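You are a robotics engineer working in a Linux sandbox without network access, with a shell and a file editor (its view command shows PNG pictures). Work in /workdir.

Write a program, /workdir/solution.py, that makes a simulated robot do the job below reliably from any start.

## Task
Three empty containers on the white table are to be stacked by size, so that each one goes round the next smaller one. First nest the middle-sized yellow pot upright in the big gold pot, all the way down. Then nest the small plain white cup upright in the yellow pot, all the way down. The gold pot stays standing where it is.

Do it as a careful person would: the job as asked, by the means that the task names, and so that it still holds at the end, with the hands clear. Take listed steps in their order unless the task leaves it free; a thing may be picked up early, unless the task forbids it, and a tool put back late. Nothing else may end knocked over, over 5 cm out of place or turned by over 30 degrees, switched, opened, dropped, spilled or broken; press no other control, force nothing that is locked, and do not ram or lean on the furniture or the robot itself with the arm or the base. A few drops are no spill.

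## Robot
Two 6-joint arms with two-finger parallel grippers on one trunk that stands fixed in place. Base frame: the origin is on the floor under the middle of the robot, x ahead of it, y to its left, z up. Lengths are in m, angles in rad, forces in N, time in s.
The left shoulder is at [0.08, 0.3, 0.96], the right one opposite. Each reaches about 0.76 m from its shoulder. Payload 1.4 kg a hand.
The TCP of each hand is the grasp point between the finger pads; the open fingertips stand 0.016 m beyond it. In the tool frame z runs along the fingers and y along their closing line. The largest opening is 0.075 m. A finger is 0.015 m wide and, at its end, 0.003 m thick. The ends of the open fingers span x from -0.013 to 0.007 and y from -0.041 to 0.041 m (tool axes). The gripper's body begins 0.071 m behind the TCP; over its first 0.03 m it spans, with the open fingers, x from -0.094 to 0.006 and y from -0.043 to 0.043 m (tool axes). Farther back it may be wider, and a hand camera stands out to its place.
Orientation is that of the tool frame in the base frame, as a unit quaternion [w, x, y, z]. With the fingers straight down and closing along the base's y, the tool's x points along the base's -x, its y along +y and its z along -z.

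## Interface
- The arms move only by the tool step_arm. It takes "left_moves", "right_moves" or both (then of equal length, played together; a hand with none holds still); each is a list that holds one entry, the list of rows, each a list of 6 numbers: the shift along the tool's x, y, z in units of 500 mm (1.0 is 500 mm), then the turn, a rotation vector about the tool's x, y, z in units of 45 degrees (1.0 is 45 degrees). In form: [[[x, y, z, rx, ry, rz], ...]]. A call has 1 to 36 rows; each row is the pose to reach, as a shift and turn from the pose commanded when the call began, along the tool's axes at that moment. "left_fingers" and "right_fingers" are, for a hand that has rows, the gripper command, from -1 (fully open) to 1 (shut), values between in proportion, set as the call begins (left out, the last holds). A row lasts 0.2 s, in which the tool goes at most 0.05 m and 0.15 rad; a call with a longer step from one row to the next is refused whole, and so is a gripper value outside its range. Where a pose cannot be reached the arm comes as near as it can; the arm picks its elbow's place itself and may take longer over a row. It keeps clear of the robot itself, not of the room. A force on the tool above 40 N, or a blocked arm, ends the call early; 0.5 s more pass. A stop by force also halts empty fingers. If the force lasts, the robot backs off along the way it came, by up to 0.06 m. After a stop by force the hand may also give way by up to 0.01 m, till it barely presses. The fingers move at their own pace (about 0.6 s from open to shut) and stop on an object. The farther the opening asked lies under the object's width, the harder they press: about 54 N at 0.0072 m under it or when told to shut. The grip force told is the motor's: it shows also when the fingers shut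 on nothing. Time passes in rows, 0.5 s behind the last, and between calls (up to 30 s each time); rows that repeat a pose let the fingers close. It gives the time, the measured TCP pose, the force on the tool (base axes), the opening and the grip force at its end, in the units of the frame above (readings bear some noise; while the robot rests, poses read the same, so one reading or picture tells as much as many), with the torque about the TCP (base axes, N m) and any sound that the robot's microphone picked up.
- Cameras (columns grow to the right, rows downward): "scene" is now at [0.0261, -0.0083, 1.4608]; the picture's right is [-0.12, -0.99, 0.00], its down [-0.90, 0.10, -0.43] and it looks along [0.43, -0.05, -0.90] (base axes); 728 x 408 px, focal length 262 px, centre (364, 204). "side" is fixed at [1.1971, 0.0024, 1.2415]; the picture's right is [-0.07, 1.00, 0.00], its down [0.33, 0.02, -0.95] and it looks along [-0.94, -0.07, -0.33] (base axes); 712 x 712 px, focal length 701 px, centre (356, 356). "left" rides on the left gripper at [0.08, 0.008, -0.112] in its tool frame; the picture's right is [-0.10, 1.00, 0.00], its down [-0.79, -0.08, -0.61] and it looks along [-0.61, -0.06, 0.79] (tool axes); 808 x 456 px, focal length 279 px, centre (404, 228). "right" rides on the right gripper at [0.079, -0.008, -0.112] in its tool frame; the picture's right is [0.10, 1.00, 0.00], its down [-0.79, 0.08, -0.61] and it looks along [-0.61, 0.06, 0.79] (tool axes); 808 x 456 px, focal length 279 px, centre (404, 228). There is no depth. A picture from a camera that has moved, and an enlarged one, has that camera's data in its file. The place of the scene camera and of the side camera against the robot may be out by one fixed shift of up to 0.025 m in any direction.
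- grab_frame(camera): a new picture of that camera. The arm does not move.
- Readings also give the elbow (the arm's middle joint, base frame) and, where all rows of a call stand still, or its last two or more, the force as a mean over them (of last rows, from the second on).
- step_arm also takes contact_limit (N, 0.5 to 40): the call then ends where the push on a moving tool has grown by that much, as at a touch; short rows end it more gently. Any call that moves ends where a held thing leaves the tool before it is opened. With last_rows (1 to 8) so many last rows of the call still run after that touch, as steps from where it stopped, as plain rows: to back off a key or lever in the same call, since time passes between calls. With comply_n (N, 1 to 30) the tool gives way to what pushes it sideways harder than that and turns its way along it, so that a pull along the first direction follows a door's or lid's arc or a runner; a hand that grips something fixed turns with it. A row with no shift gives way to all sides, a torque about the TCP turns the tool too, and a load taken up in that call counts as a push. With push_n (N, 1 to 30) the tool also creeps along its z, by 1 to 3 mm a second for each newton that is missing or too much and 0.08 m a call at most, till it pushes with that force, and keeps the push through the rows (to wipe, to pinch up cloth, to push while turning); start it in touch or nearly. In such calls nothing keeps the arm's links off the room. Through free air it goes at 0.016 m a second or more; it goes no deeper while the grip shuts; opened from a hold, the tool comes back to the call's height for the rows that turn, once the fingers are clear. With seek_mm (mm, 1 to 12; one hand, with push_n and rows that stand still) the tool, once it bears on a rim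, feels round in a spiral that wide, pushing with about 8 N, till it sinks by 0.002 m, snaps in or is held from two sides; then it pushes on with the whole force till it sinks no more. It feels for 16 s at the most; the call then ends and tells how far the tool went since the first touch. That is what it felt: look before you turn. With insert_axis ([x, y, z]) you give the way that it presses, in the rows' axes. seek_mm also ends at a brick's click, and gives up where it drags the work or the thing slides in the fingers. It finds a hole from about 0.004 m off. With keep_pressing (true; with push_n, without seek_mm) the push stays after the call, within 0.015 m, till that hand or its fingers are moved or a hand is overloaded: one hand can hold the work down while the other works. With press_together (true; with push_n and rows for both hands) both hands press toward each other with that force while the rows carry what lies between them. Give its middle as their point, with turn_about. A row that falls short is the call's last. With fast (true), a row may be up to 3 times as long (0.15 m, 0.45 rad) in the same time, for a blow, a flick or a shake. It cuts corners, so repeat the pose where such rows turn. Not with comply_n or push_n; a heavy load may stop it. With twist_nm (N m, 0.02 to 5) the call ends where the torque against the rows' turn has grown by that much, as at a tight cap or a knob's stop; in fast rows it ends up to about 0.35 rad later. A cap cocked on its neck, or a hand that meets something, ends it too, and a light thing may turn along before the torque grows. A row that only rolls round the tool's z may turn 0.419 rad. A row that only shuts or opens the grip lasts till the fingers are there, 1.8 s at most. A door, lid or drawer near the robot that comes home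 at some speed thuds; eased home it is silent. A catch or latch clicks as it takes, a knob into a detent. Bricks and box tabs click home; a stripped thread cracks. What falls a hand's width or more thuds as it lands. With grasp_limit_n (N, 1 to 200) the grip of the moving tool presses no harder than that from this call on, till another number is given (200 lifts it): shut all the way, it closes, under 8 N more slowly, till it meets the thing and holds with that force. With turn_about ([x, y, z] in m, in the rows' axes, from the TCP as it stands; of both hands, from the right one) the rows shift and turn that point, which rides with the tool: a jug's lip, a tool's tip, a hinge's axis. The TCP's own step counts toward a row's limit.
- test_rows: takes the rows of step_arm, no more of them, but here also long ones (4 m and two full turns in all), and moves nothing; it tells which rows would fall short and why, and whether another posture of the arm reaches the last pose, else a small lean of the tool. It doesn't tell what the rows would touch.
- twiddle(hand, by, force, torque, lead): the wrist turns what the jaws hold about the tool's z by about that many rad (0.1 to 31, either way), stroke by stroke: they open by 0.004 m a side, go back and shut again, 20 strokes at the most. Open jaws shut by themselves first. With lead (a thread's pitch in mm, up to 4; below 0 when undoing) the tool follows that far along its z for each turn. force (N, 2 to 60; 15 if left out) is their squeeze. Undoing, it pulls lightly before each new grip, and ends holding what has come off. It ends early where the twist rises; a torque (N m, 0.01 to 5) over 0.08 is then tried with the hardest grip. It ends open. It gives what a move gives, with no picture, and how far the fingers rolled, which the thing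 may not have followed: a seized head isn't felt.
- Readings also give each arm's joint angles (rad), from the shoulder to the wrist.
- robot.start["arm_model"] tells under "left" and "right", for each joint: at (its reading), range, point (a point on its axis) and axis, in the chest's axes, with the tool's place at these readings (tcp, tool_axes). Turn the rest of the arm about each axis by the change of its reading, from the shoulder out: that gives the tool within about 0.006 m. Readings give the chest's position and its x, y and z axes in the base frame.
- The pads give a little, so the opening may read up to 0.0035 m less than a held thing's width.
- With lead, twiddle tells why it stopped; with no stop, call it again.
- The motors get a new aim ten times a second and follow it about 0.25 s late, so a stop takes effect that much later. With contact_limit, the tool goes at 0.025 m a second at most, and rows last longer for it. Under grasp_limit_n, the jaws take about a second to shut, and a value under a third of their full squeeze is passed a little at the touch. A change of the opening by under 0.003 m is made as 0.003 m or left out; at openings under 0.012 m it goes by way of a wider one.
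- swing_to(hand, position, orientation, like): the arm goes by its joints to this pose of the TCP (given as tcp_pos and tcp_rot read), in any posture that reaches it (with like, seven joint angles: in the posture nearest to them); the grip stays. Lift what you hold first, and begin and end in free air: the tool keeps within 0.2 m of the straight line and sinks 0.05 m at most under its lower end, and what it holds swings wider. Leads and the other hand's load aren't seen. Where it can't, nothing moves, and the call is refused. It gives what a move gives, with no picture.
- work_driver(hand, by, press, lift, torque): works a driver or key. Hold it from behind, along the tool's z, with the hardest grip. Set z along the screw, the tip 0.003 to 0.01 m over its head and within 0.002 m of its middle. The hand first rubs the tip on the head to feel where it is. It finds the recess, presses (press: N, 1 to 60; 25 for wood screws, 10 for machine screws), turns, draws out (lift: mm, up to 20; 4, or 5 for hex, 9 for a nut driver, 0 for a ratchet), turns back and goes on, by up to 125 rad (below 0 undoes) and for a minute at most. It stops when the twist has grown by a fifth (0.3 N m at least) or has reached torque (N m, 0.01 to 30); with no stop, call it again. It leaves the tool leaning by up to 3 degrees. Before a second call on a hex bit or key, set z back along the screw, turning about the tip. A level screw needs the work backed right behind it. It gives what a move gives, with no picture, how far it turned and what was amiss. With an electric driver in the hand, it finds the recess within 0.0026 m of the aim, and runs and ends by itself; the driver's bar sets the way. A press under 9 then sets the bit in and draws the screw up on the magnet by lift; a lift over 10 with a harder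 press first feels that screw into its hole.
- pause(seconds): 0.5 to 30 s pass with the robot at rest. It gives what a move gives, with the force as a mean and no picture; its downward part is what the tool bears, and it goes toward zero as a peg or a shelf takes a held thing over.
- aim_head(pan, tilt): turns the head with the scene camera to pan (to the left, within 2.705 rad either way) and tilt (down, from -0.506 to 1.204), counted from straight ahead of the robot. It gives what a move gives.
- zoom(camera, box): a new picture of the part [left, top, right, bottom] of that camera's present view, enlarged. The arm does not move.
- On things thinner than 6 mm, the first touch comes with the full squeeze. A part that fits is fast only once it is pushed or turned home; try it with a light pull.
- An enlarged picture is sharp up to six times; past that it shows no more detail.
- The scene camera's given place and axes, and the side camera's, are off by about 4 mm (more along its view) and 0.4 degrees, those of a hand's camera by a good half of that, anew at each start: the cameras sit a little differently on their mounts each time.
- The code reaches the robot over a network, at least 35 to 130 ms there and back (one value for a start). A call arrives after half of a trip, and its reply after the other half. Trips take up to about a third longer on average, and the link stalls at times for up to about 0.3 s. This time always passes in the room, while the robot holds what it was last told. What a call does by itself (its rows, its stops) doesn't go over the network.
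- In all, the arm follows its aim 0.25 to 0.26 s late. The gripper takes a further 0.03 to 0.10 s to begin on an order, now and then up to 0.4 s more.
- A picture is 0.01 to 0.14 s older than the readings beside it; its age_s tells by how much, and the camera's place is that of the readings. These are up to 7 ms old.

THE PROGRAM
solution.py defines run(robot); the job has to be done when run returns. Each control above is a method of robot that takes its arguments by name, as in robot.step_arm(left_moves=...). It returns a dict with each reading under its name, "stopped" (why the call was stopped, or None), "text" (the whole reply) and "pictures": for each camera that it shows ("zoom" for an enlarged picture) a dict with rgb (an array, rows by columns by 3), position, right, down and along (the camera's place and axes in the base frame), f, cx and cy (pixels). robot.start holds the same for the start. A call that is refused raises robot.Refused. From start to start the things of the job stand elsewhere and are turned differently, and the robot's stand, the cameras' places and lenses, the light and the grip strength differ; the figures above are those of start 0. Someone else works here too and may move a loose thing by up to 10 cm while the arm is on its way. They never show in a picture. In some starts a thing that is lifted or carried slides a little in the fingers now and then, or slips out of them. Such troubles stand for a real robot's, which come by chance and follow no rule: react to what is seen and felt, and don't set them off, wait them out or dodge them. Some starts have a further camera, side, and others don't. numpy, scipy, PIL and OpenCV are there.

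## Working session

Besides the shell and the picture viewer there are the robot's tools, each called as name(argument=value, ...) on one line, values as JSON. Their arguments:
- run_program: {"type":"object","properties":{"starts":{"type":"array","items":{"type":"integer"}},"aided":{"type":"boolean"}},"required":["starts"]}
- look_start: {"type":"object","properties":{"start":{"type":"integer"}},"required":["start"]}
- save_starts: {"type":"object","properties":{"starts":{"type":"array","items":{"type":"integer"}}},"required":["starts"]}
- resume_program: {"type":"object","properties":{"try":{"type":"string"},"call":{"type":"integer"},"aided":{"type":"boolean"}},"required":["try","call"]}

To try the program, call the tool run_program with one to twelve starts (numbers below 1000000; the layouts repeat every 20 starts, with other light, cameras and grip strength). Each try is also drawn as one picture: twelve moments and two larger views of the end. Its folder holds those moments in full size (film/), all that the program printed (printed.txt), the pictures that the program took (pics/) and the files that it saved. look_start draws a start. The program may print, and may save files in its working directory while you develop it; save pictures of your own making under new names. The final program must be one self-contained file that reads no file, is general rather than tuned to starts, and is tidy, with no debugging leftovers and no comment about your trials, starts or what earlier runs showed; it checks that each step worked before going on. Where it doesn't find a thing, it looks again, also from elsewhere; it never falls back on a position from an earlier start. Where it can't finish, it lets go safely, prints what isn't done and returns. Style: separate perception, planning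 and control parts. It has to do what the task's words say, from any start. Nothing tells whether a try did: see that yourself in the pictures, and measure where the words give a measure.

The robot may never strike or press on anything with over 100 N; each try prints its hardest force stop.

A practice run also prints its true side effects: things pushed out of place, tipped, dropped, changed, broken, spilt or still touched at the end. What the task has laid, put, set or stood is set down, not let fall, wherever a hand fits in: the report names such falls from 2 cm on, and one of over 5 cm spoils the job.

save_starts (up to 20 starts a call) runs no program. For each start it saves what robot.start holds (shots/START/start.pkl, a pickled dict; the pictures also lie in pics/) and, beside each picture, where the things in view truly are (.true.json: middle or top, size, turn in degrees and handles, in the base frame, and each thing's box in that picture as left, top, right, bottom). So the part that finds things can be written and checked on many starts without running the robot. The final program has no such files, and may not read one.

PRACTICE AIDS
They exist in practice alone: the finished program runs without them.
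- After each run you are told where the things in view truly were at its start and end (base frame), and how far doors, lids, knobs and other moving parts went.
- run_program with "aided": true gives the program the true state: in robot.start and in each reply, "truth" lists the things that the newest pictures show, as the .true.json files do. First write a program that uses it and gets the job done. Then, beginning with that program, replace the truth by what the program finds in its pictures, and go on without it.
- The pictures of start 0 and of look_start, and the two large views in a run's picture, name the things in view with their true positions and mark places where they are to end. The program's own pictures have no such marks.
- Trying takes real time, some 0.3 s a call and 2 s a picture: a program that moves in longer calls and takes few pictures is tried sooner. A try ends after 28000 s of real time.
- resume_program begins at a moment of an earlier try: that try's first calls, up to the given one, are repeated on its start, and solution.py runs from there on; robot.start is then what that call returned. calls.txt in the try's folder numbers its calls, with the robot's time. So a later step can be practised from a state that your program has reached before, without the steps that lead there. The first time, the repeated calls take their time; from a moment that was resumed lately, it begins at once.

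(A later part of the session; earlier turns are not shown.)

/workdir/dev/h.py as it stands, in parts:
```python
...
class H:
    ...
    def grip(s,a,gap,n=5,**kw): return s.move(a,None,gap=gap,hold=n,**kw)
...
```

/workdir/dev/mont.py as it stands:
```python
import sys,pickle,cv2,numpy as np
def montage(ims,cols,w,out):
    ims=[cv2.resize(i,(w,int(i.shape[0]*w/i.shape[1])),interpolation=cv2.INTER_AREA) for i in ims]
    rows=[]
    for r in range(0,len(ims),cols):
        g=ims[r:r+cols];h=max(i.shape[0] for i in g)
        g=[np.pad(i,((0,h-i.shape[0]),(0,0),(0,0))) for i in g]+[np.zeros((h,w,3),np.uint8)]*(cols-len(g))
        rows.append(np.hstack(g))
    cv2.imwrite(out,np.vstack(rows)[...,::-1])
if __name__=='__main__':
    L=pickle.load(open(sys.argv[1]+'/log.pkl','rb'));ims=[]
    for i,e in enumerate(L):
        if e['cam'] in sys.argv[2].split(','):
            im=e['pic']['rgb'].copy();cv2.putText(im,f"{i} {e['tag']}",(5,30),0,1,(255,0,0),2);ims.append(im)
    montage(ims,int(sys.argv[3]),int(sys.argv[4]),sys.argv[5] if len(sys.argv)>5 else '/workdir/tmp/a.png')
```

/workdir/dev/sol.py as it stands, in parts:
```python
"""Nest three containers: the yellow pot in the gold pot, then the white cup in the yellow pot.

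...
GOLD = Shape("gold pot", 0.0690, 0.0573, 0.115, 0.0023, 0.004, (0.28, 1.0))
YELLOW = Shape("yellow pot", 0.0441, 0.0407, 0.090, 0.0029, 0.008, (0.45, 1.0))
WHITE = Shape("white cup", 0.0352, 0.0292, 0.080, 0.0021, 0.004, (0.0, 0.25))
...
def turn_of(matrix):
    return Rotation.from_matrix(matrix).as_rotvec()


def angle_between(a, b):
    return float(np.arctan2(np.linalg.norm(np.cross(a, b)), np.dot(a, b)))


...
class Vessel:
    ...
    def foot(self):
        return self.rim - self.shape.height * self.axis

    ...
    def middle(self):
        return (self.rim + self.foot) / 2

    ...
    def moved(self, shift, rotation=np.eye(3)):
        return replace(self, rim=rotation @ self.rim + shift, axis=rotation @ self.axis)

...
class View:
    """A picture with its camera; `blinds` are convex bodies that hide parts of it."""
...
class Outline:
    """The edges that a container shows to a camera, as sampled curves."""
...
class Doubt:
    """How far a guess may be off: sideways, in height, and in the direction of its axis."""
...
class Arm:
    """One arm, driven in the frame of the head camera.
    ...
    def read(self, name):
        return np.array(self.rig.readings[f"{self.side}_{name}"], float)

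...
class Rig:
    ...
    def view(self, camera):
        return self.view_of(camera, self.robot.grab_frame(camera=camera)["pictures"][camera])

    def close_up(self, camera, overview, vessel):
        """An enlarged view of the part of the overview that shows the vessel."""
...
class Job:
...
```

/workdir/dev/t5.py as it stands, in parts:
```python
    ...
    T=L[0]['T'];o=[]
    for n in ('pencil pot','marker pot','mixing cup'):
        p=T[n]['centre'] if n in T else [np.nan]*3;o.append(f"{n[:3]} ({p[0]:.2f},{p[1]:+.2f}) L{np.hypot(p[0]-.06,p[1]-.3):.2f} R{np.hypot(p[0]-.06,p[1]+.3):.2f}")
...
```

View /workdir/runs/005_start6/film.png

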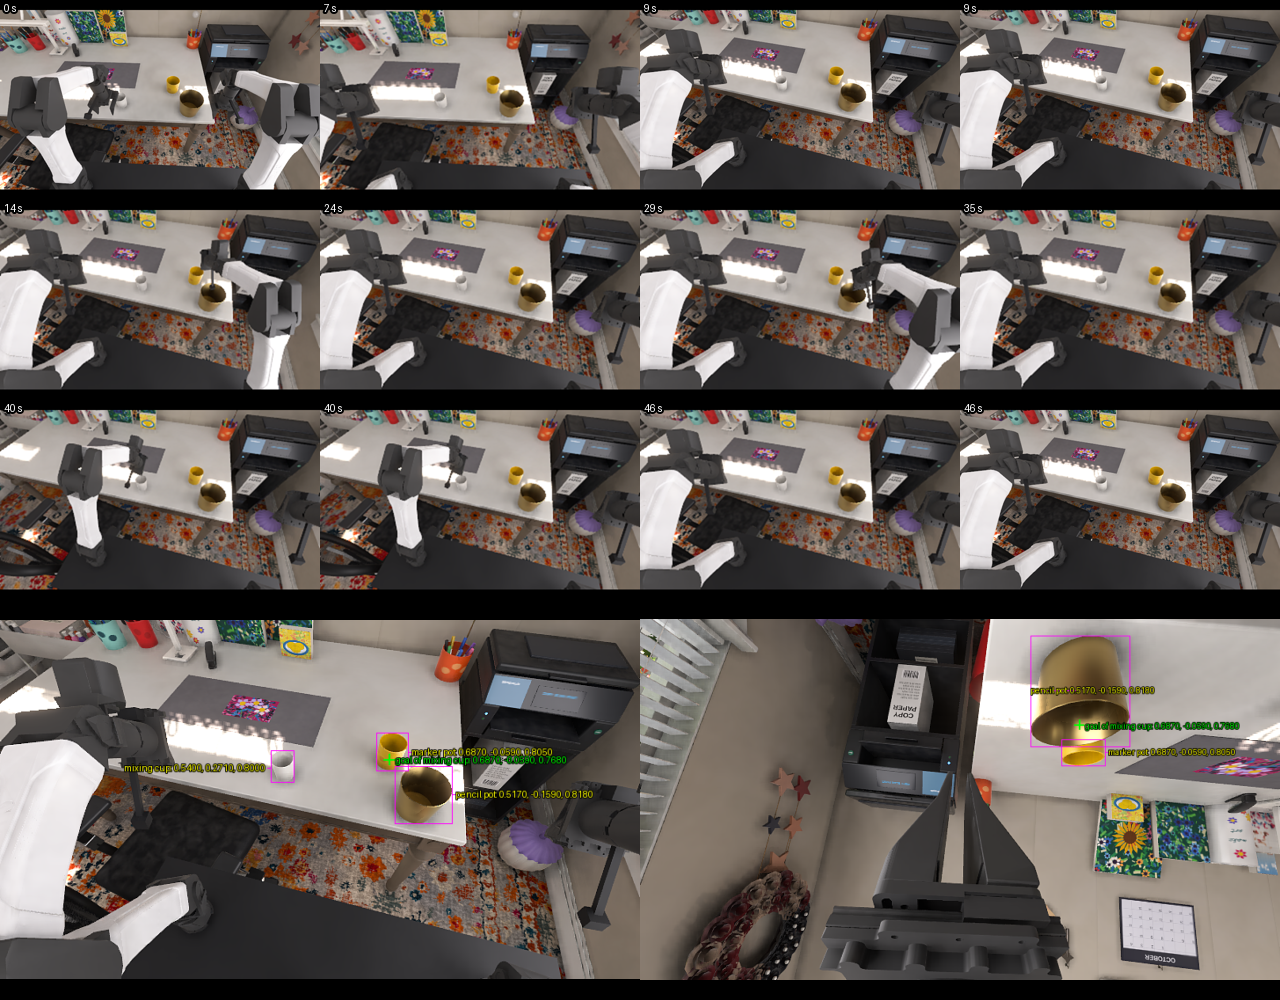

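```bash
cd /workdir/dev; cat > spy.py <<'E'
"""dev harness: runs sol with logs; the truth is only printed, never used"""
import sys,pickle,inspect,time,traceback,cv2,numpy as np
import sol
from sol import *
np.set_printoptions(precision=1,suppress=True,linewidth=200)
NAME={'yellow pot':'marker pot','gold pot':'pencil pot','white cup':'mixing cup'}
class Spy:
    def __init__(s,robot):
        s.robot=robot;s.start=robot.start;s.Refused=robot.Refused;s.T={t['name']:t for t in robot.start.get('truth',[])};s.n=0;s.t=0;s.cam=''
    def __getattr__(s,name):
        f=getattr(s.robot,name)
        def call(**k):
            r=f(**k);s.n+=1
            for t in r.get('truth',[]): s.T[t['name']]=t
            if 'time' in r: s.t=r['time']
            if 'camera' in k: s.cam=k['camera']+('z' if name=='zoom' else '')
            x=[l for l in r['text'].split('\n') if any(w in l for w in('sound','hear','short','thud'))]
            if r.get('stopped') or x: print(f'   !! #{s.n}',r.get('stopped'),x)
            return r
        return call
def tstr(T,shape):
    t=T.get(NAME[shape.name])
    return f"true {np.array(t['centre'][:2])*1e3} z{t['foot_top_z'][0]*1e3:.0f} tilt{t['tilt']}" if t else ''
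def draw(view,vs,txt):
    im=view.rgb.copy();im[view.clear==0]=im[view.clear==0]*0.6+np.array([0,60,0])
    for x in vs:
        px,_,w=Outline(x.shape,24).draw(view,x.rim[None],x.axis[None])
        for p,k in zip(px[0],w[0]):
            if k>.3 and abs(p).max()<5000: cv2.circle(im,(int(round(p[0])),int(round(p[1]))),2,(255,0,0),-1)
    cv2.putText(im,txt,(5,im.shape[0]-12),0,.8,(0,255,255),2);return im
def run(robot,hook=None):
    out=sys.stdout;sys.stdout=open('dbg.txt','w',buffering=1);spy=Spy(robot);log=[];t0=time.time()
    def say(*a): print(*a,file=out);print(*a)
    sol.print=lambda *a: say(f'[{spy.t:.0f}s #{spy.n}]',*a)
    loc=sol.locate
    def locate(view,guess,doubt,**k):
        v=loc(view,guess,doubt,**k);who='/'.join(f.function for f in inspect.stack(0)[1:3][::-1]);i=len(log)
        print(f"  [{i}] #{spy.n} {spy.cam} {who} {guess.shape.name} m{v.match:.2f} d{(v.rim-guess.rim)*1e3} a{np.degrees(angle_between(v.axis,guess.axis)):.1f} mid{v.middle[:2]*1e3} z{v.foot[2]*1e3:.0f} lean{np.degrees(v.lean):.1f} | {tstr(spy.T,guess.shape)}")
        log.append(dict(jpg=cv2.imencode('.png',view.rgb)[1],clear=np.packbits(view.clear),eye=view.eye,basis=view.basis,focal=view.focal,centre=view.centre,guess=guess,doubt=doubt,seen=v,T=dict(spy.T),cam=spy.cam,who=who,n=spy.n))
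        return v
    sol.locate=locate
    go=Arm.go
    def go2(s,way,*a,**k):
        try: go(s,way,*a,**k)
        finally:
            p,R=s.pose;print(f"  #{spy.n} t{spy.t} {s.side} {inspect.stack(0)[1].function} at{p*1e3} err{(p-way[-1][0])*1e3} {np.degrees(turn_of(R@way[-1][1].T))} gap{s.gap} F{s.read('wrist_force')} off{s.offset*1e3} tw{np.degrees(turn_of(s.twist))}")
    Arm.go=go2
    pl=sol.plan_leg
    def plan(*a,**k):
        l=pl(*a,**k)
        print('PLAN',l and f"{l.grip.shape.name} {l.arm.side} tilt{np.degrees(np.arctan2(-l.grip.axis[0],-l.grip.axis[2])):.0f} nests{l.nests} foot{l.foot*1e3} c{l.cost:.1f}");return l
    sol.plan_leg=plan
    job=Job(spy)
    if hook: hook(job,spy,say)
    try: job.run()
    except Exception: say(traceback.format_exc())
    pickle.dump(log,open('log.pkl','wb'))
    say(f'real {time.time()-t0:.0f}s',*[f"| {s.name} {tstr(spy.T,s)}" for s in (GOLD,YELLOW,WHITE)])
E
cat > lv.py <<'E'
"""python lv.py run idx,idx,a-b [cols width]"""
import sys,pickle,glob
from spy import *
from mont import montage
def load(run):
    return pickle.load(open((glob.glob(f'/workdir/runs/{run}*')[0] if '/' not in run else run)+'/log.pkl','rb'))
def viewof(e):
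    rgb=cv2.imdecode(e['jpg'],1);b=e['basis']
    v=View(dict(rgb=rgb,position=e['eye'],right=b[0],down=b[1],along=b[2],f=e['focal'],cx=e['centre'][0]+.5,cy=e['centre'][1]+.5))
    v.clear=np.unpackbits(e['clear'])[:v.clear.size].reshape(v.clear.shape);return v
if __name__=='__main__':
    L=pickle.load(open('/workdir/runs/'+sys.argv[1]+'/log.pkl','rb'));idx=[]
    for p in sys.argv[2].split(','):
        a,*b=p.split('-');idx+=range(int(a),int((b or [a])[0])+1)
    montage([draw(viewof(L[i]),[L[i]['seen']],f"{i} {L[i]['who'].split('/')[-1]} m{L[i]['seen'].match:.2f}") for i in idx if i<len(L)],int(sys.argv[3]) if len(sys.argv)>3 else 3,int(sys.argv[4]) if len(sys.argv)>4 else 520,'/workdir/tmp/a.png')
E
cat > ../solution.py <<'E'
import sys; sys.path.insert(0,'/workdir/dev')
import spy,sol
from sol import *
def hook(job,s,say):
    sn=Job.sight_nest
    def head_too(self,arm,doubt):
        sn(self,arm,doubt)
        rig=self.rig;gold=self.scene.vessels[GOLD]
        if not hasattr(self,'ov'): self.ov=rig.view('scene')
        held=arm.held;load,arm.load=arm.load,None
        v=rig.close_up('scene',self.ov,held.moved((gold.rim-held.rim)/2));arm.load=load
        sol.locate(v,held,Doubt(.008,.006,.04))
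    Job.sight_nest=head_too
def run(robot): spy.run(robot,hook)
E
```

```text
(no output)
```

run_program(starts=[15], aided=true)

```text
start 15: the program ran to its end; ended at 447 s after 328 calls; force stops 0; side effects: none; picture: runs/009_start15/film.png
truly, at the start (base frame, m): marker pot middle [0.483, 0.222, 0.805], turned 109.0 degrees; pencil pot middle [0.534, 0.026, 0.818], turned 61.0 degrees; mixing cup middle [0.524, 0.462, 0.8], turned 69.0 degrees
truly, at the end (base frame, m): marker pot middle [0.535, 0.025, 0.81], turned 86.0 degrees; pencil pot middle [0.534, 0.026, 0.818], turned 61.0 degrees; mixing cup middle [0.533, 0.024, 0.81], turned 17.0 degrees
[38s #22] Looking again: the gold pot is not where it was.
[62s #33] Looking again: the gold pot is not where it was.
[86s #44] Looking again: the gold pot is not where it was.
[109s #55] Looking again: the gold pot is not where it was.
[133s #66] Looking again: the gold pot is not where it was.
[156s #77] Looking again: the gold pot is not where it was.
[290s #173] Looking again: cannot find the yellow pot or the white cup.
[321s #204] Looking again: cannot find the yellow pot or the white cup.
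[352s #235] Looking again: cannot find the yellow pot or the white cup.
[383s #266] Looking again: cannot find the yellow pot or the white cup.
[413s #297] Looking again: cannot find the yellow pot or the white cup.
[443s #328] Looking again: cannot find the yellow pot or the white cup.
[443s #328] Not done
real 1278s | gold pot true [534.  26.] z760 tilt0 | yellow pot true [535.  25.] z765 tilt0 | white cup true [533.  24.] z770 tilt0
```

```bash
cd /workdir; sed -n 1,42p runs/009_start15/dbg.txt | cut -c1-215
```

```text
  #1 t3.6 left park at[ 297.6  401.8 1050.6] err[-2.   0.6  0.6] [-0.  -0.1  0. ] gap0.012 F[ 1.6 -0.5  1.3] off[0. 0. 0.] tw[0. 0. 0.]
  #2 t7.0 right park at[ 318.  -326.4 1050.9] err[-0.8 -0.4  0.9] [ 0.  0. -0.] gap0.0117 F[1.9 1.4 2.9] off[0. 0. 0.] tw[0. 0. 0.]
  [0] #5 scenez survey/find_standing gold pot m0.94 d[ 0.6 -0.4 -2.8] a0.3 mid[512.7  27.8] z757 lean0.3 | true [534.  26.] z760 tilt0
  [1] #6 scenez survey/find_standing yellow pot m0.98 d[-2.9 -5.7  3.5] a0.6 mid[461.2 222.7] z761 lean0.6 | true [483. 222.] z760 tilt0
  [2] #7 scenez survey/find_standing white cup m0.86 d[-11.4  -9.7   7.6] a0.3 mid[500.6 458.5] z765 lean0.3 | true [524. 462.] z760 tilt0
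PLAN yellow pot left tilt28 nestsTrue foot[512.6  27.6 761.2] c0.0
  #8 t14.2 left fetch at[413.1 231.5 937.1] err[ 1.1 -0.3 -1.1] [ 0.2  0.1 -0.1] gap0.012 F[-2.4  0.7  0.8] off[0. 0. 0.] tw[0. 0. 0.]
  [3] #9 left fetch/sight yellow pot m0.97 d[23.  -0.2  6.1] a1.7 mid[485.4 222.4] z767 lean1.7 | true [483. 222.] z760 tilt0
PLAN yellow pot left tilt28 nestsTrue foot[512.6  27.6 761.2] c0.0
  #10 t17.2 left settle at[461.1 223.1 876.5] err[ 0.   0.8 -0.3] [ 0.   0.2 -0.1] gap0.012 F[ 0.6 -0.4  2.2] off[-20.6   0.7  -4.1] tw[ 0.6  1.6 -0.3]
  [4] #11 left fetch/sight yellow pot m0.96 d[ 0.3 -0.9 -0. ] a0.7 mid[460.8 221.5] z761 lean0.7 | true [483. 222.] z760 tilt0
  #12 t19.9 left settle at[461.5 221.8 839.8] err[ 0.4 -0.5 -1.9] [ 0.  -0.3  0. ] gap0.012 F[-0.1  0.2  0.5] off[-21.2   1.7  -4.1] tw[ 0.6  0.8 -0.3]
  [5] #13 left fetch/sight yellow pot m0.97 d[-0.2 -1.9 -0.7] a0.7 mid[461.3 220.1] z760 lean0.7 | true [483. 222.] z760 tilt0
  #15 t29.0 left fetch at[457.1 222.2 874.8] err[-3.9 -0.1 -6.9] [ 0.2  1.5 -0.1] gap0.0636 F[ 1.   0.6 -3.3] off[-21.1   3.7  -3.4] tw[ 0.5  1.6 -0.2]
  [6] #16 left fetch/check_load yellow pot m0.98 d[-2.   0.3 -0.5] a0.7 mid[454.6 222.9] z793 lean1.1 | true [476. 223.] z790 tilt1
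  #17 t34.1 left deliver at[562.2 125.6 978.3] err[-2.5  1.  -0.2] [0.4 0.5 0. ] gap0.0639 F[-6.4  2.3 -3.4] off[-21.1   3.7  -3.4] tw[ 0.5  1.6 -0.2]
  [7] #18 left sight_nest/check_load yellow pot m0.96 d[ 0.  -0.2 -0.1] a0.3 mid[563.2 124.7] z897 lean4.8 | true [587. 126.] z889 tilt5
  [8] #18 left head_too/sight_nest gold pot m0.81 d[ 2.1 -5.6  4.7] a0.1 mid[514.6  21.9] z762 lean0.1 | true [534.  26.] z760 tilt0
  [9] #20 scenez deliver/head_too yellow pot m0.97 d[ 1.5 -4.   2.6] a1.0 mid[563.3 126.5] z895 lean5.4 | true [587. 126.] z889 tilt5
  #21 t38.1 left settle at[509.6  30.6 979.1] err[-0.4  1.2  0.3] [ 0.3 -0.2 -0.2] gap0.0639 F[-5.   2.9 -2.4] off[-23.3   9.1  -7.9] tw[ 0.4  1.5 -0.2]
  [10] #22 left sight_nest/check_load yellow pot m0.95 d[ 0.1 -0.1  0.5] a0.3 mid[510.1  30.5] z898 lean3.4 | true [537.  27.] z896 tilt3
  [11] #22 left head_too/sight_nest gold pot m0.26 d[-2.7 -0.2  0.8] a0.1 mid[509.9  27.3] z758 lean0.1 | true [534.  26.] z760 tilt0
[38s #22] Looking again: the gold pot is not where it was.
  #23 t46.4 left park at[ 352.9  423.2 1037.7] err[-3.4 -2.3 -3.5] [-0.8 -0.3  0. ] gap0.0639 F[ 0.8 -2.1 -2.9] off[-23.3   9.1  -7.9] tw[ 0.4  1.5 -0.2]
  [12] #26 scenez survey/find_standing gold pot m0.94 d[ 0.5 -0.5 -2.7] a0.3 mid[512.5  27.8] z757 lean0.3 | true [534.  26.] z760 tilt0
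  [13] #27 scenez survey/find_standing white cup m0.83 d[-8.8 -7.6  4.3] a0.6 mid[503.3 460.8] z762 lean0.6 | true [524. 462.] z760 tilt0
PLAN yellow pot left tilt27 nestsTrue foot[512.5  27.5 761.3] c0.0
  #28 t56.7 left deliver at[564.1 127.5 981.8] err[1.2 1.7 3.7] [ 0.9 -0.   0.1] gap0.0642 F[-2.   0.2 -1.6] off[-23.3   9.1  -7.9] tw[ 0.4  1.5 -0.2]
  [14] #29 left sight_nest/check_load yellow pot m0.95 d[ 0.2 -0.1 -0.6] a0.6 mid[566.6 126.2] z900 lean6.6 | true [593. 122.] z895 tilt6
  [15] #29 left head_too/sight_nest gold pot m0.78 d[ 0.2 -1.9 -1. ] a0.7 mid[512.4  25. ] z756 lean0.7 | true [534.  26.] z760 tilt0
  [16] #30 scenez deliver/head_too yellow pot m0.97 d[ 0.5 -4.8  1.6] a0.7 mid[567.1 122.3] z904 lean7.3 | true [593. 122.] z895 tilt6
  #31 t60.6 left settle at[511.2  29.7 971.7] err[ 1.6  0.2 -7.3] [ 0.4  0.4 -0.3] gap0.0642 F[-6.5  5.2 -4.3] off[-24.    9.7  -5.5] tw[-0.2  1.6  0.2]
  #32 t61.8 left settle at[509.2  29.6 973.5] err[-0.4  0.1 -5.5] [ 0.4  0.5 -0. ] gap0.0642 F[ 1.   1.  -3.1] off[-24.    9.7  -5.5] tw[-0.2  1.6  0.2]
  [17] #33 left sight_nest/check_load yellow pot m0.94 d[-0.3  0.2 -0. ] a0.2 mid[509.2  29.5] z892 lean2.8 | true [537.  25.] z887 tilt2
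  [18] #33 left head_too/sight_nest gold pot m0.27 d[-2.4  0.6  1.5] a0.0 mid[510.1  28.2] z759 lean0.0 | true [534.  26.] z760 tilt0
[62s #33] Looking again: the gold pot is not where it was.
  #34 t70.1 left park at[ 355.4  423.1 1037. ] err[-1.  -2.4 -4.8] [-1.  -0.3 -0.2] gap0.0642 F[-0.8 -1.3 -3.6] off[-24.    9.7  -5.5] tw[-0.2  1.6  0.2]
  [19] #37 scenez survey/find_standing gold pot m0.94 d[ 0.6 -0.4 -2.8] a0.3 mid[512.6  27.8] z757 lean0.3 | true [534.  26.] z760 tilt0
  [20] #38 scenez survey/find_standing white cup m0.71 d[-7.6 -6.7  2.9] a0.6 mid[504.4 461.7] z760 lean0.6 | true [524. 462.] z760 tilt0
PLAN yellow pot left tilt27 nestsTrue foot[512.6  27.6 761.2] c0.0
  #39 t80.3 left deliver at[564.5 128.  976.9] err[ 1.4  2.2 -1.8] [0.9 0.5 0.2] gap0.0645 F[2.6 0.  0.1] off[-24.    9.7  -5.5] tw[-0.2  1.6  0.2]
  [21] #40 left sight_nest/check_load yellow pot m0.96 d[ 0.6 -0.2 -0.4] a0.5 mid[566.9 126.7] z895 lean6.0 | true [593. 122.] z888 tilt6
```

View /workdir/runs/009_start15/film.png

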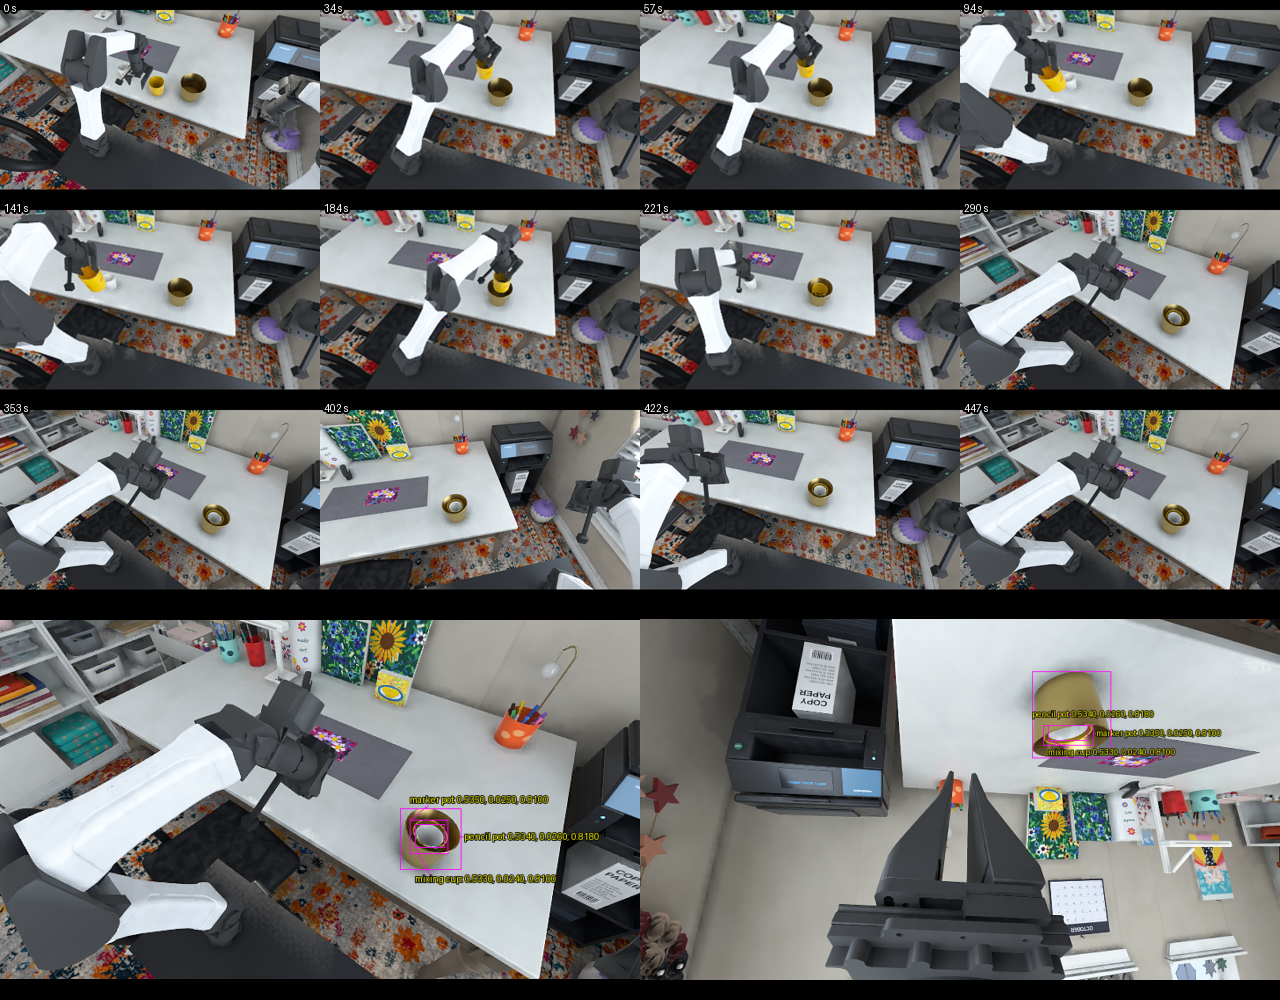

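```bash
cd /workdir; awk '/#77\] Looking/{f=1} f' runs/009_start15/dbg.txt | sed -n 8,92p | grep -v check_load | cut -c1-190; cd dev; python lv.py 009_start15 8,9,11,58-66
```

```text
  [50] #84 left head_too/sight_nest gold pot m0.75 d[-0.1 -0.1 -0.1] a0.1 mid[512.4  27.6] z757 lean0.1 | true [534.  26.] z760 tilt0
  [51] #85 scenez deliver/head_too yellow pot m0.98 d[ 0.1 -5.   2. ] a0.7 mid[564.5 120.4] z903 lean8.5 | true [591. 121.] z891 tilt8
  #86 t178.0 left settle at[508.3  29.2 975.7] err[ 2.  -2.1 -5.2] [ 0.3 -0.1 -0.4] gap0.0654 F[-1.7  1.3 -2.7] off[-24.4   9.6  -4.8] tw[-0.3  1.6  0.3]
  #87 t179.2 left settle at[504.1  32.5 977.8] err[-2.2  1.2 -3.1] [ 0.3  0.9 -0. ] gap0.0654 F[ 6.  -2.6  0.5] off[-24.4   9.6  -4.8] tw[-0.3  1.6  0.3]
  [53] #88 left head_too/sight_nest gold pot m0.31 d[-0.8  0.7 -0.1] a0.1 mid[511.7  28.2] z757 lean0.1 | true [534.  26.] z760 tilt0
  [54] #89 scenez deliver/head_too yellow pot m0.92 d[-2.7 -4.  -0.8] a0.4 mid[504.2  27.2] z893 lean4.1 | true [532.  26.] z884 tilt4
  #90 t181.8 left settle at[506.4  29.7 956.6] err[-1.3 -0.7 -7.7] [ 0.5  0.5 -0. ] gap0.0654 F[ 7.1 -3.9  0.1] off[-23.4   9.1  -4.6] tw[-0.2  1.6  0.2]
  #91 t183.0 left settle at[507.9  30.5 965.3] err[0.2 0.1 1. ] [-0.2 -0.  -0.1] gap0.0654 F[ 2.2 -2.2 -2.1] off[-23.4   9.1  -4.6] tw[-0.2  1.6  0.2]
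  [56] #92 left head_too/sight_nest gold pot m0.39 d[-0.8  2.   2.3] a0.1 mid[511.7  29.5] z760 lean0.1 | true [534.  26.] z760 tilt0
  [57] #93 scenez deliver/head_too yellow pot m0.96 d[-1.9 -2.3  2.7] a0.3 mid[508.8  24.8] z882 lean4.6 | true [535.  24.] z874 tilt4
  #94 t186.2 left settle at[513.2  27.1 934.1] err[ 1.  -0.8  2.7] [-0.1 -0.4 -0.1] gap0.0654 F[-1.5  1.  -1.2] off[-22.5   7.   -6.9] tw[-0.2  1.7  0.2]
  #95 t187.4 left settle at[514.3  26.3 931.3] err[ 2.1 -1.6 -0.1] [-0.2 -0.3 -0.1] gap0.0654 F[-7.   3.7 -3.4] off[-22.5   7.   -6.9] tw[-0.2  1.7  0.2]
  [59] #96 left head_too/sight_nest gold pot m0.71 d[-0.8  1.2  1.1] a0.2 mid[511.7  28.8] z758 lean0.2 | true [534.  26.] z760 tilt0
  [60] #97 scenez deliver/head_too yellow pot m0.96 d[-2.1 -1.1  3.2] a0.5 mid[513.6  24. ] z850 lean1.6 | true [539.  23.] z846 tilt1
  #98 t189.9 left settle at[510.5  30.1 917.9] err[ -1.5   2.2 -13.2] [ 1.   1.2 -0.1] gap0.0654 F[-2.6  1.1 -4.7] off[-21.6   5.9  -8. ] tw[-0.1  1.7  0.1]
  #99 t191.3 left settle at[511.   26.5 936.3] err[-1.  -1.4  5.2] [-0.1 -0.3 -0.1] gap0.0654 F[10.9 -6.3  1.9] off[-21.6   5.9  -8. ] tw[-0.1  1.7  0.1]
  [62] #100 left head_too/sight_nest gold pot m0.82 d[-1.  -2.4  0.7] a0.2 mid[511.7  25.2] z758 lean0.2 | true [534.  26.] z760 tilt0
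  [63] #101 scenez deliver/head_too yellow pot m0.96 d[-1.9 -1.2  3.1] a0.7 mid[510.6  27.8] z855 lean1.5 | true [536.  26.] z851 tilt1
  #102 t196.2 left settle at[512.6  25.7 868.9] err[-0.5 -1.5  3.4] [-0.1 -0.1 -0. ] gap0.0657 F[0.8 0.5 1.3] off[-20.5   8.3  -8.8] tw[0.  1.9 0.1]
  #103 t197.4 left settle at[513.6  28.  864.7] err[ 0.5  0.8 -0.8] [-0.  -0.   0.1] gap0.0657 F[ 1.2 -0.3  0.3] off[-20.5   8.3  -8.8] tw[0.  1.9 0.1]
  [65] #104 left head_too/sight_nest gold pot m0.45 d[-0.6  1.6 -0.1] a0.4 mid[511.7  29.5] z757 lean0.4 | true [534.  26.] z760 tilt0
  [66] #105 scenez deliver/head_too yellow pot m0.40 d[-1.1 -0.3  1.1] a0.4 mid[512.3  26.3] z782 lean0.2 | true [536.  25.] z782 tilt0
  #106 t200.4 left deliver at[512.6  25.2 847.4] err[-0.5 -2.   6.9] [-0.2 -0.2 -0.3] gap0.0657 F[ 9.3 -5.4  4.8] off[-19.9   6.7  -8.6] tw[0.2 1.5 0. ]
  #108 t204.6 left deliver at[509.8  28.7 943. ] err[-0.1 -0.5  1.5] [-0.  -0.5 -0.3] gap0.0126 F[ 9.  -4.4  1.7] off[-19.9   6.7  -8.6] tw[0.2 1.5 0. ]
  #109 t209.2 left park at[ 298.5  401.7 1051.5] err[-1.   0.4  1.5] [-0.2 -1.2 -0.2] gap0.0126 F[ 1.1 -0.6 -1.2] off[-19.9   6.7  -8.6] tw[0.2 1.5 0. ]
  [67] #112 scenez survey/find_standing gold pot m0.94 d[ 0.9 -0.6 -2.7] a0.5 mid[512.7  27.9] z757 lean0.5 | true [534.  26.] z760 tilt0
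  [68] #113 scenez survey/find_standing yellow pot m0.58 d[-9.  -0.9  8.7] a0.1 mid[511.   27.2] z766 lean0.1 | true [535.  25.] z765 tilt0
  [69] #114 scenez survey/find_standing white cup m0.88 d[-10.9  -9.1   6.8] a0.5 mid[501.3 459.1] z764 lean0.5 | true [524. 462.] z760 tilt0
PLAN white cup left tilt28 nestsTrue foot[511.   27.1 774.1] c0.0
  #115 t215.7 left fetch at[453.2 440.5 941. ] err[-0.8 -1.4  2.6] [-0.3 -0.7 -0.5] gap0.0126 F[-4.2 -0.5 -1.5] off[-19.9   6.7  -8.6] tw[0.2 1.5 0. ]
  [70] #116 left fetch/sight white cup m0.90 d[-0.9 12.1 -6.1] a0.8 mid[500.2 471.5] z758 lean0.8 | true [524. 462.] z760 tilt0
PLAN white cup left tilt28 nestsTrue foot[511.   27.1 774.1] c0.0
  #117 t218.8 left settle at[501.  458.1 870.4] err[-0.1 -0.7  0.3] [-0.3  0.5 -0.4] gap0.0126 F[ 0.9 -0.2  1.8] off[-19.   -4.   -2.2] tw[ 0.9  1.7 -0.4]
  [71] #118 left fetch/sight white cup m0.90 d[ 1.5  1.4 -0.1] a0.4 mid[502.8 460.4] z764 lean0.4 | true [524. 462.] z760 tilt0
  #119 t221.5 left settle at[501.  458.7 833.5] err[-0.1 -0.1 -1.6] [-0.1  0.  -0.1] gap0.0126 F[-0.1  0.6  1.6] off[-20.4  -5.2  -2.1] tw[ 1.   2.1 -0.4]
  [72] #120 left fetch/sight white cup m0.86 d[ 0.4  0.4 -0.5] a0.3 mid[501.7 459.2] z764 lean0.3 | true [524. 462.] z760 tilt0
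  #122 t230.5 left fetch at[499.7 459.2 869.5] err[-1.4  0.4 -5.6] [-0.   0.7  0.2] gap0.0474 F[ 0.2 -0.9 -2.9] off[-20.8  -5.6  -1.6] tw[ 1.   2.4 -0.4]
  #124 t238.6 left deliver at[568.9 119.9 970.1] err[ 0.4 -1.1  1.3] [ 0.6 -0.5  0. ] gap0.0477 F[-7.3  2.3 -2.6] off[-20.8  -5.6  -1.6] tw[ 1.   2.4 -0.4]
  [75] #125 left head_too/sight_nest gold pot m0.93 d[  0.8 -15.2   6.8] a1.3 mid[512.5  12.3] z764 lean1.3 | true [534.  26.] z760 tilt0
  [76] #126 scenez deliver/head_too white cup m0.93 d[ 1.5 -4.   2.9] a0.4 mid[568. 131.] z895 lean3.1 | true [593. 131.] z892 tilt3
  #127 t242.5 left settle at[508.2  26.5 968.4] err[-2.3 -1.8 -0.9] [-0.  -0.1 -0.3] gap0.048 F[-6.3  4.7 -3.9] off[-23.7   9.6  -7.3] tw[ 0.4  1.4 -0.1]
  #128 t243.7 left settle at[510.5  27.7 969.3] err[ 0.  -0.6  0. ] [ 0.1 -0.2 -0. ] gap0.048 F[-6.7  5.  -3.2] off[-23.7   9.6  -7.3] tw[ 0.4  1.4 -0.1]
  [78] #129 left head_too/sight_nest gold pot m0.32 d[-1.7 -0.  -0.5] a0.0 mid[511.2  27.4] z757 lean0.0 | true [534.  26.] z760 tilt0
  [79] #130 scenez deliver/head_too white cup m0.85 d[-0.6 -4.3  1.3] a0.6 mid[511.5  23.7] z899 lean2.0 | true [537.  22.] z896 tilt1
  #131 t247.1 left settle at[512.2  27.5 932.8] err[-0.2  0.6 -3.4] [0.3 0.5 0.1] gap0.048 F[ 2.2 -1.2  2. ] off[-21.9   9.7  -6.8] tw[ 0.4  1.4 -0.1]
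  #132 t248.3 left settle at[511.3  25.2 931.8] err[-1.1 -1.7 -4.4] [ 0.2  0.6 -0.3] gap0.048 F[ 4.1 -2.9 -0.2] off[-21.9   9.7  -6.8] tw[ 0.4  1.4 -0.1]
  [81] #133 left head_too/sight_nest gold pot m0.78 d[-2.4  1.2  1.8] a0.2 mid[510.3  28.6] z759 lean0.2 | true [534.  26.] z760 tilt0
  [82] #134 scenez deliver/head_too white cup m0.97 d[-1.8 -1.3  2. ] a0.5 mid[510.1  23.6] z860 lean0.8 | true [535.  22.] z858 tilt1
  #135 t251.6 left settle at[511.6  27.4 902. ] err[-0.7  0.7 -1.1] [-0.1 -0.1  0.3] gap0.048 F[ 7.2 -5.1  0.9] off[-19.7   8.6  -8.6] tw[ 0.4  1.2 -0. ]
  [84] #136 left head_too/sight_nest gold pot m0.89 d[-0.4  1.1  1.2] a0.2 mid[512.3  28.7] z759 lean0.2 | true [534.  26.] z760 tilt0
  [85] #137 scenez deliver/head_too white cup m0.72 d[-1.4 -1.2  1.8] a0.7 mid[509.   25.8] z830 lean0.6 | true [532.  24.] z830 tilt1
  #138 t255.0 left settle at[513.3  27.  868. ] err[0.9 0.3 1.6] [-0.  -0.3  0.1] gap0.0483 F[ 1.1 -1.6  1.1] off[-19.3   7.5  -9.8] tw[ 0.4  1.  -0.1]
  [87] #139 left head_too/sight_nest gold pot m0.93 d[-0.2  0.8 -0.8] a0.4 mid[512.7  27.9] z757 lean0.4 | true [534.  26.] z760 tilt0
  [88] #140 scenez deliver/head_too white cup m0.12 d[-1.1 -0.1  0.8] a0.2 mid[511.1  26.8] z797 lean0.5 | true [534.  25.] z798 tilt1
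  #141 t258.3 left deliver at[512.1  26.1 842.3] err[-0.2 -0.7  1. ] [ 0.1 -0.1 -0.2] gap0.0483 F[-0.1 -0.3  1.3] off[-19.2   6.8  -9. ] tw[0.2 1.3 0.1]
  #143 t262.4 left deliver at[513.7  25.2 944. ] err[ 1.4 -1.6  4.4] [-0.6 -0.6 -0.3] gap0.012 F[-7.   4.2 -1.5] off[-19.2   6.8  -9. ] tw[0.2 1.3 0.1]
  #144 t267.3 left park at[ 300.3  400.8 1051.2] err[ 0.8 -0.5  1.2] [ 0.1 -0.6 -0.2] gap0.012 F[ 0.9 -1.2 -1.5] off[-19.2   6.8  -9. ] tw[0.2 1.3 0.1]
  [89] #147 scenez survey/find_standing gold pot m0.89 d[ 1.2 -0.6 -2.9] a0.4 mid[513.   27.8] z757 lean0.4 | true [534.  26.] z760 tilt0
  [90] #148 scenez survey/find_standing yellow pot m0.23 d[-29.2   8.9 -15.2] a0.6 mid[531.2  28.6] z742 lean0.6 | true [535.  25.] z765 tilt0
  [91] #149 scenez survey/find_within yellow pot m0.25 d[ 0.4 -0.4  1.6] a0.5 mid[513.9  26.9] z763 lean0.5 | true [535.  25.] z765 tilt0
  [92] #150 scenez survey/find_standing white cup m0.23 d[2.6 2.4 3.6] a0.1 mid[ 682.5 -425.5] z761 lean0.1 | true [533.  24.] z770 tilt0
  [93] #151 scenez survey/find_standing white cup m0.37 d[ 5.9 -7.9 15.1] a0.2 mid[ 621.8 -388. ] z772 lean0.2 | true [533.  24.] z770 tilt0
  [94] #152 scenez survey/find_standing white cup m0.24 d[ 1.4 -4.2  3.6] a0.2 mid[161.3 663.7] z761 lean0.2 | true [533.  24.] z770 tilt0
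  [95] #153 scenez survey/find_standing white cup m0.22 d[ 0.6 -0.8  0.8] a0.1 mid[352.5 739.2] z758 lean0.1 | true [533.  24.] z770 tilt0
  #154 t275.3 left park at[ 221.4  504.6 1047.3] err[-0.3  0.9 -2.7] [-0.5  0.5  0.1] gap0.012 F[0.6 0.  0.2] off[-19.2   6.8  -9. ] tw[0.2 1.3 0.1]
  #155 t277.3 right park at[ 289.2 -426.  1046.6] err[ 0.9 -1.3 -3.4] [ 0.2  0.4 -0.4] gap0.0117 F[-0.9  0.5 -1.3] off[0. 0. 0.] tw[0. 0. 0.]
  [96] #158 scenez survey/find_standing yellow pot m0.22 d[-26.8   0.6 -13.6] a0.2 mid[533.4  28.7] z744 lean0.2 | true [535.  25.] z765 tilt0
  [97] #159 scenez survey/find_within yellow pot m0.30 d[3.  1.1 3.1] a0.5 mid[516.5  28.7] z764 lean0.5 | true [535.  25.] z765 tilt0
  [98] #160 scenez survey/find_standing white cup m0.33 d[ 8.  -7.9 15.2] a0.2 mid[ 631.9 -403.9] z772 lean0.2 | true [533.  24.] z770 tilt0
  [99] #161 scenez survey/find_standing white cup m0.26 d[11.  -4.5 10.1] a0.1 mid[ 682.9 -432.5] z767 lean0.1 | true [533.  24.] z770 tilt0
  [100] #162 scenez survey/find_standing white cup m0.11 d[ -2.7 -14.   -3.7] a0.2 mid[ 181.2 -282.1] z753 lean0.2 | true [533.  24.] z770 tilt0
  [101] #163 scenez survey/find_standing white cup m0.18 d[-3.5 -4.  -8.9] a0.1 mid[652.4 520.1] z748 lean0.1 | true [533.  24.] z770 tilt0
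  #164 t285.8 left park at[ 318.7  272.7 1047.1] err[-0.1 -1.4 -2.9] [-0.3  0.7 -0. ] gap0.012 F[-2.2  1.1 -3. ] off[-19.2   6.8  -9. ] tw[0.2 1.3 0.1]
  #165 t288.6 right park at[ 317.1 -246.7 1049.8] err[ 2.2  1.6 -0.2] [-0.3 -0.   0.3] gap0.0117 F[-1.  -1.4 -0.5] off[0. 0. 0.] tw[0. 0. 0.]
```

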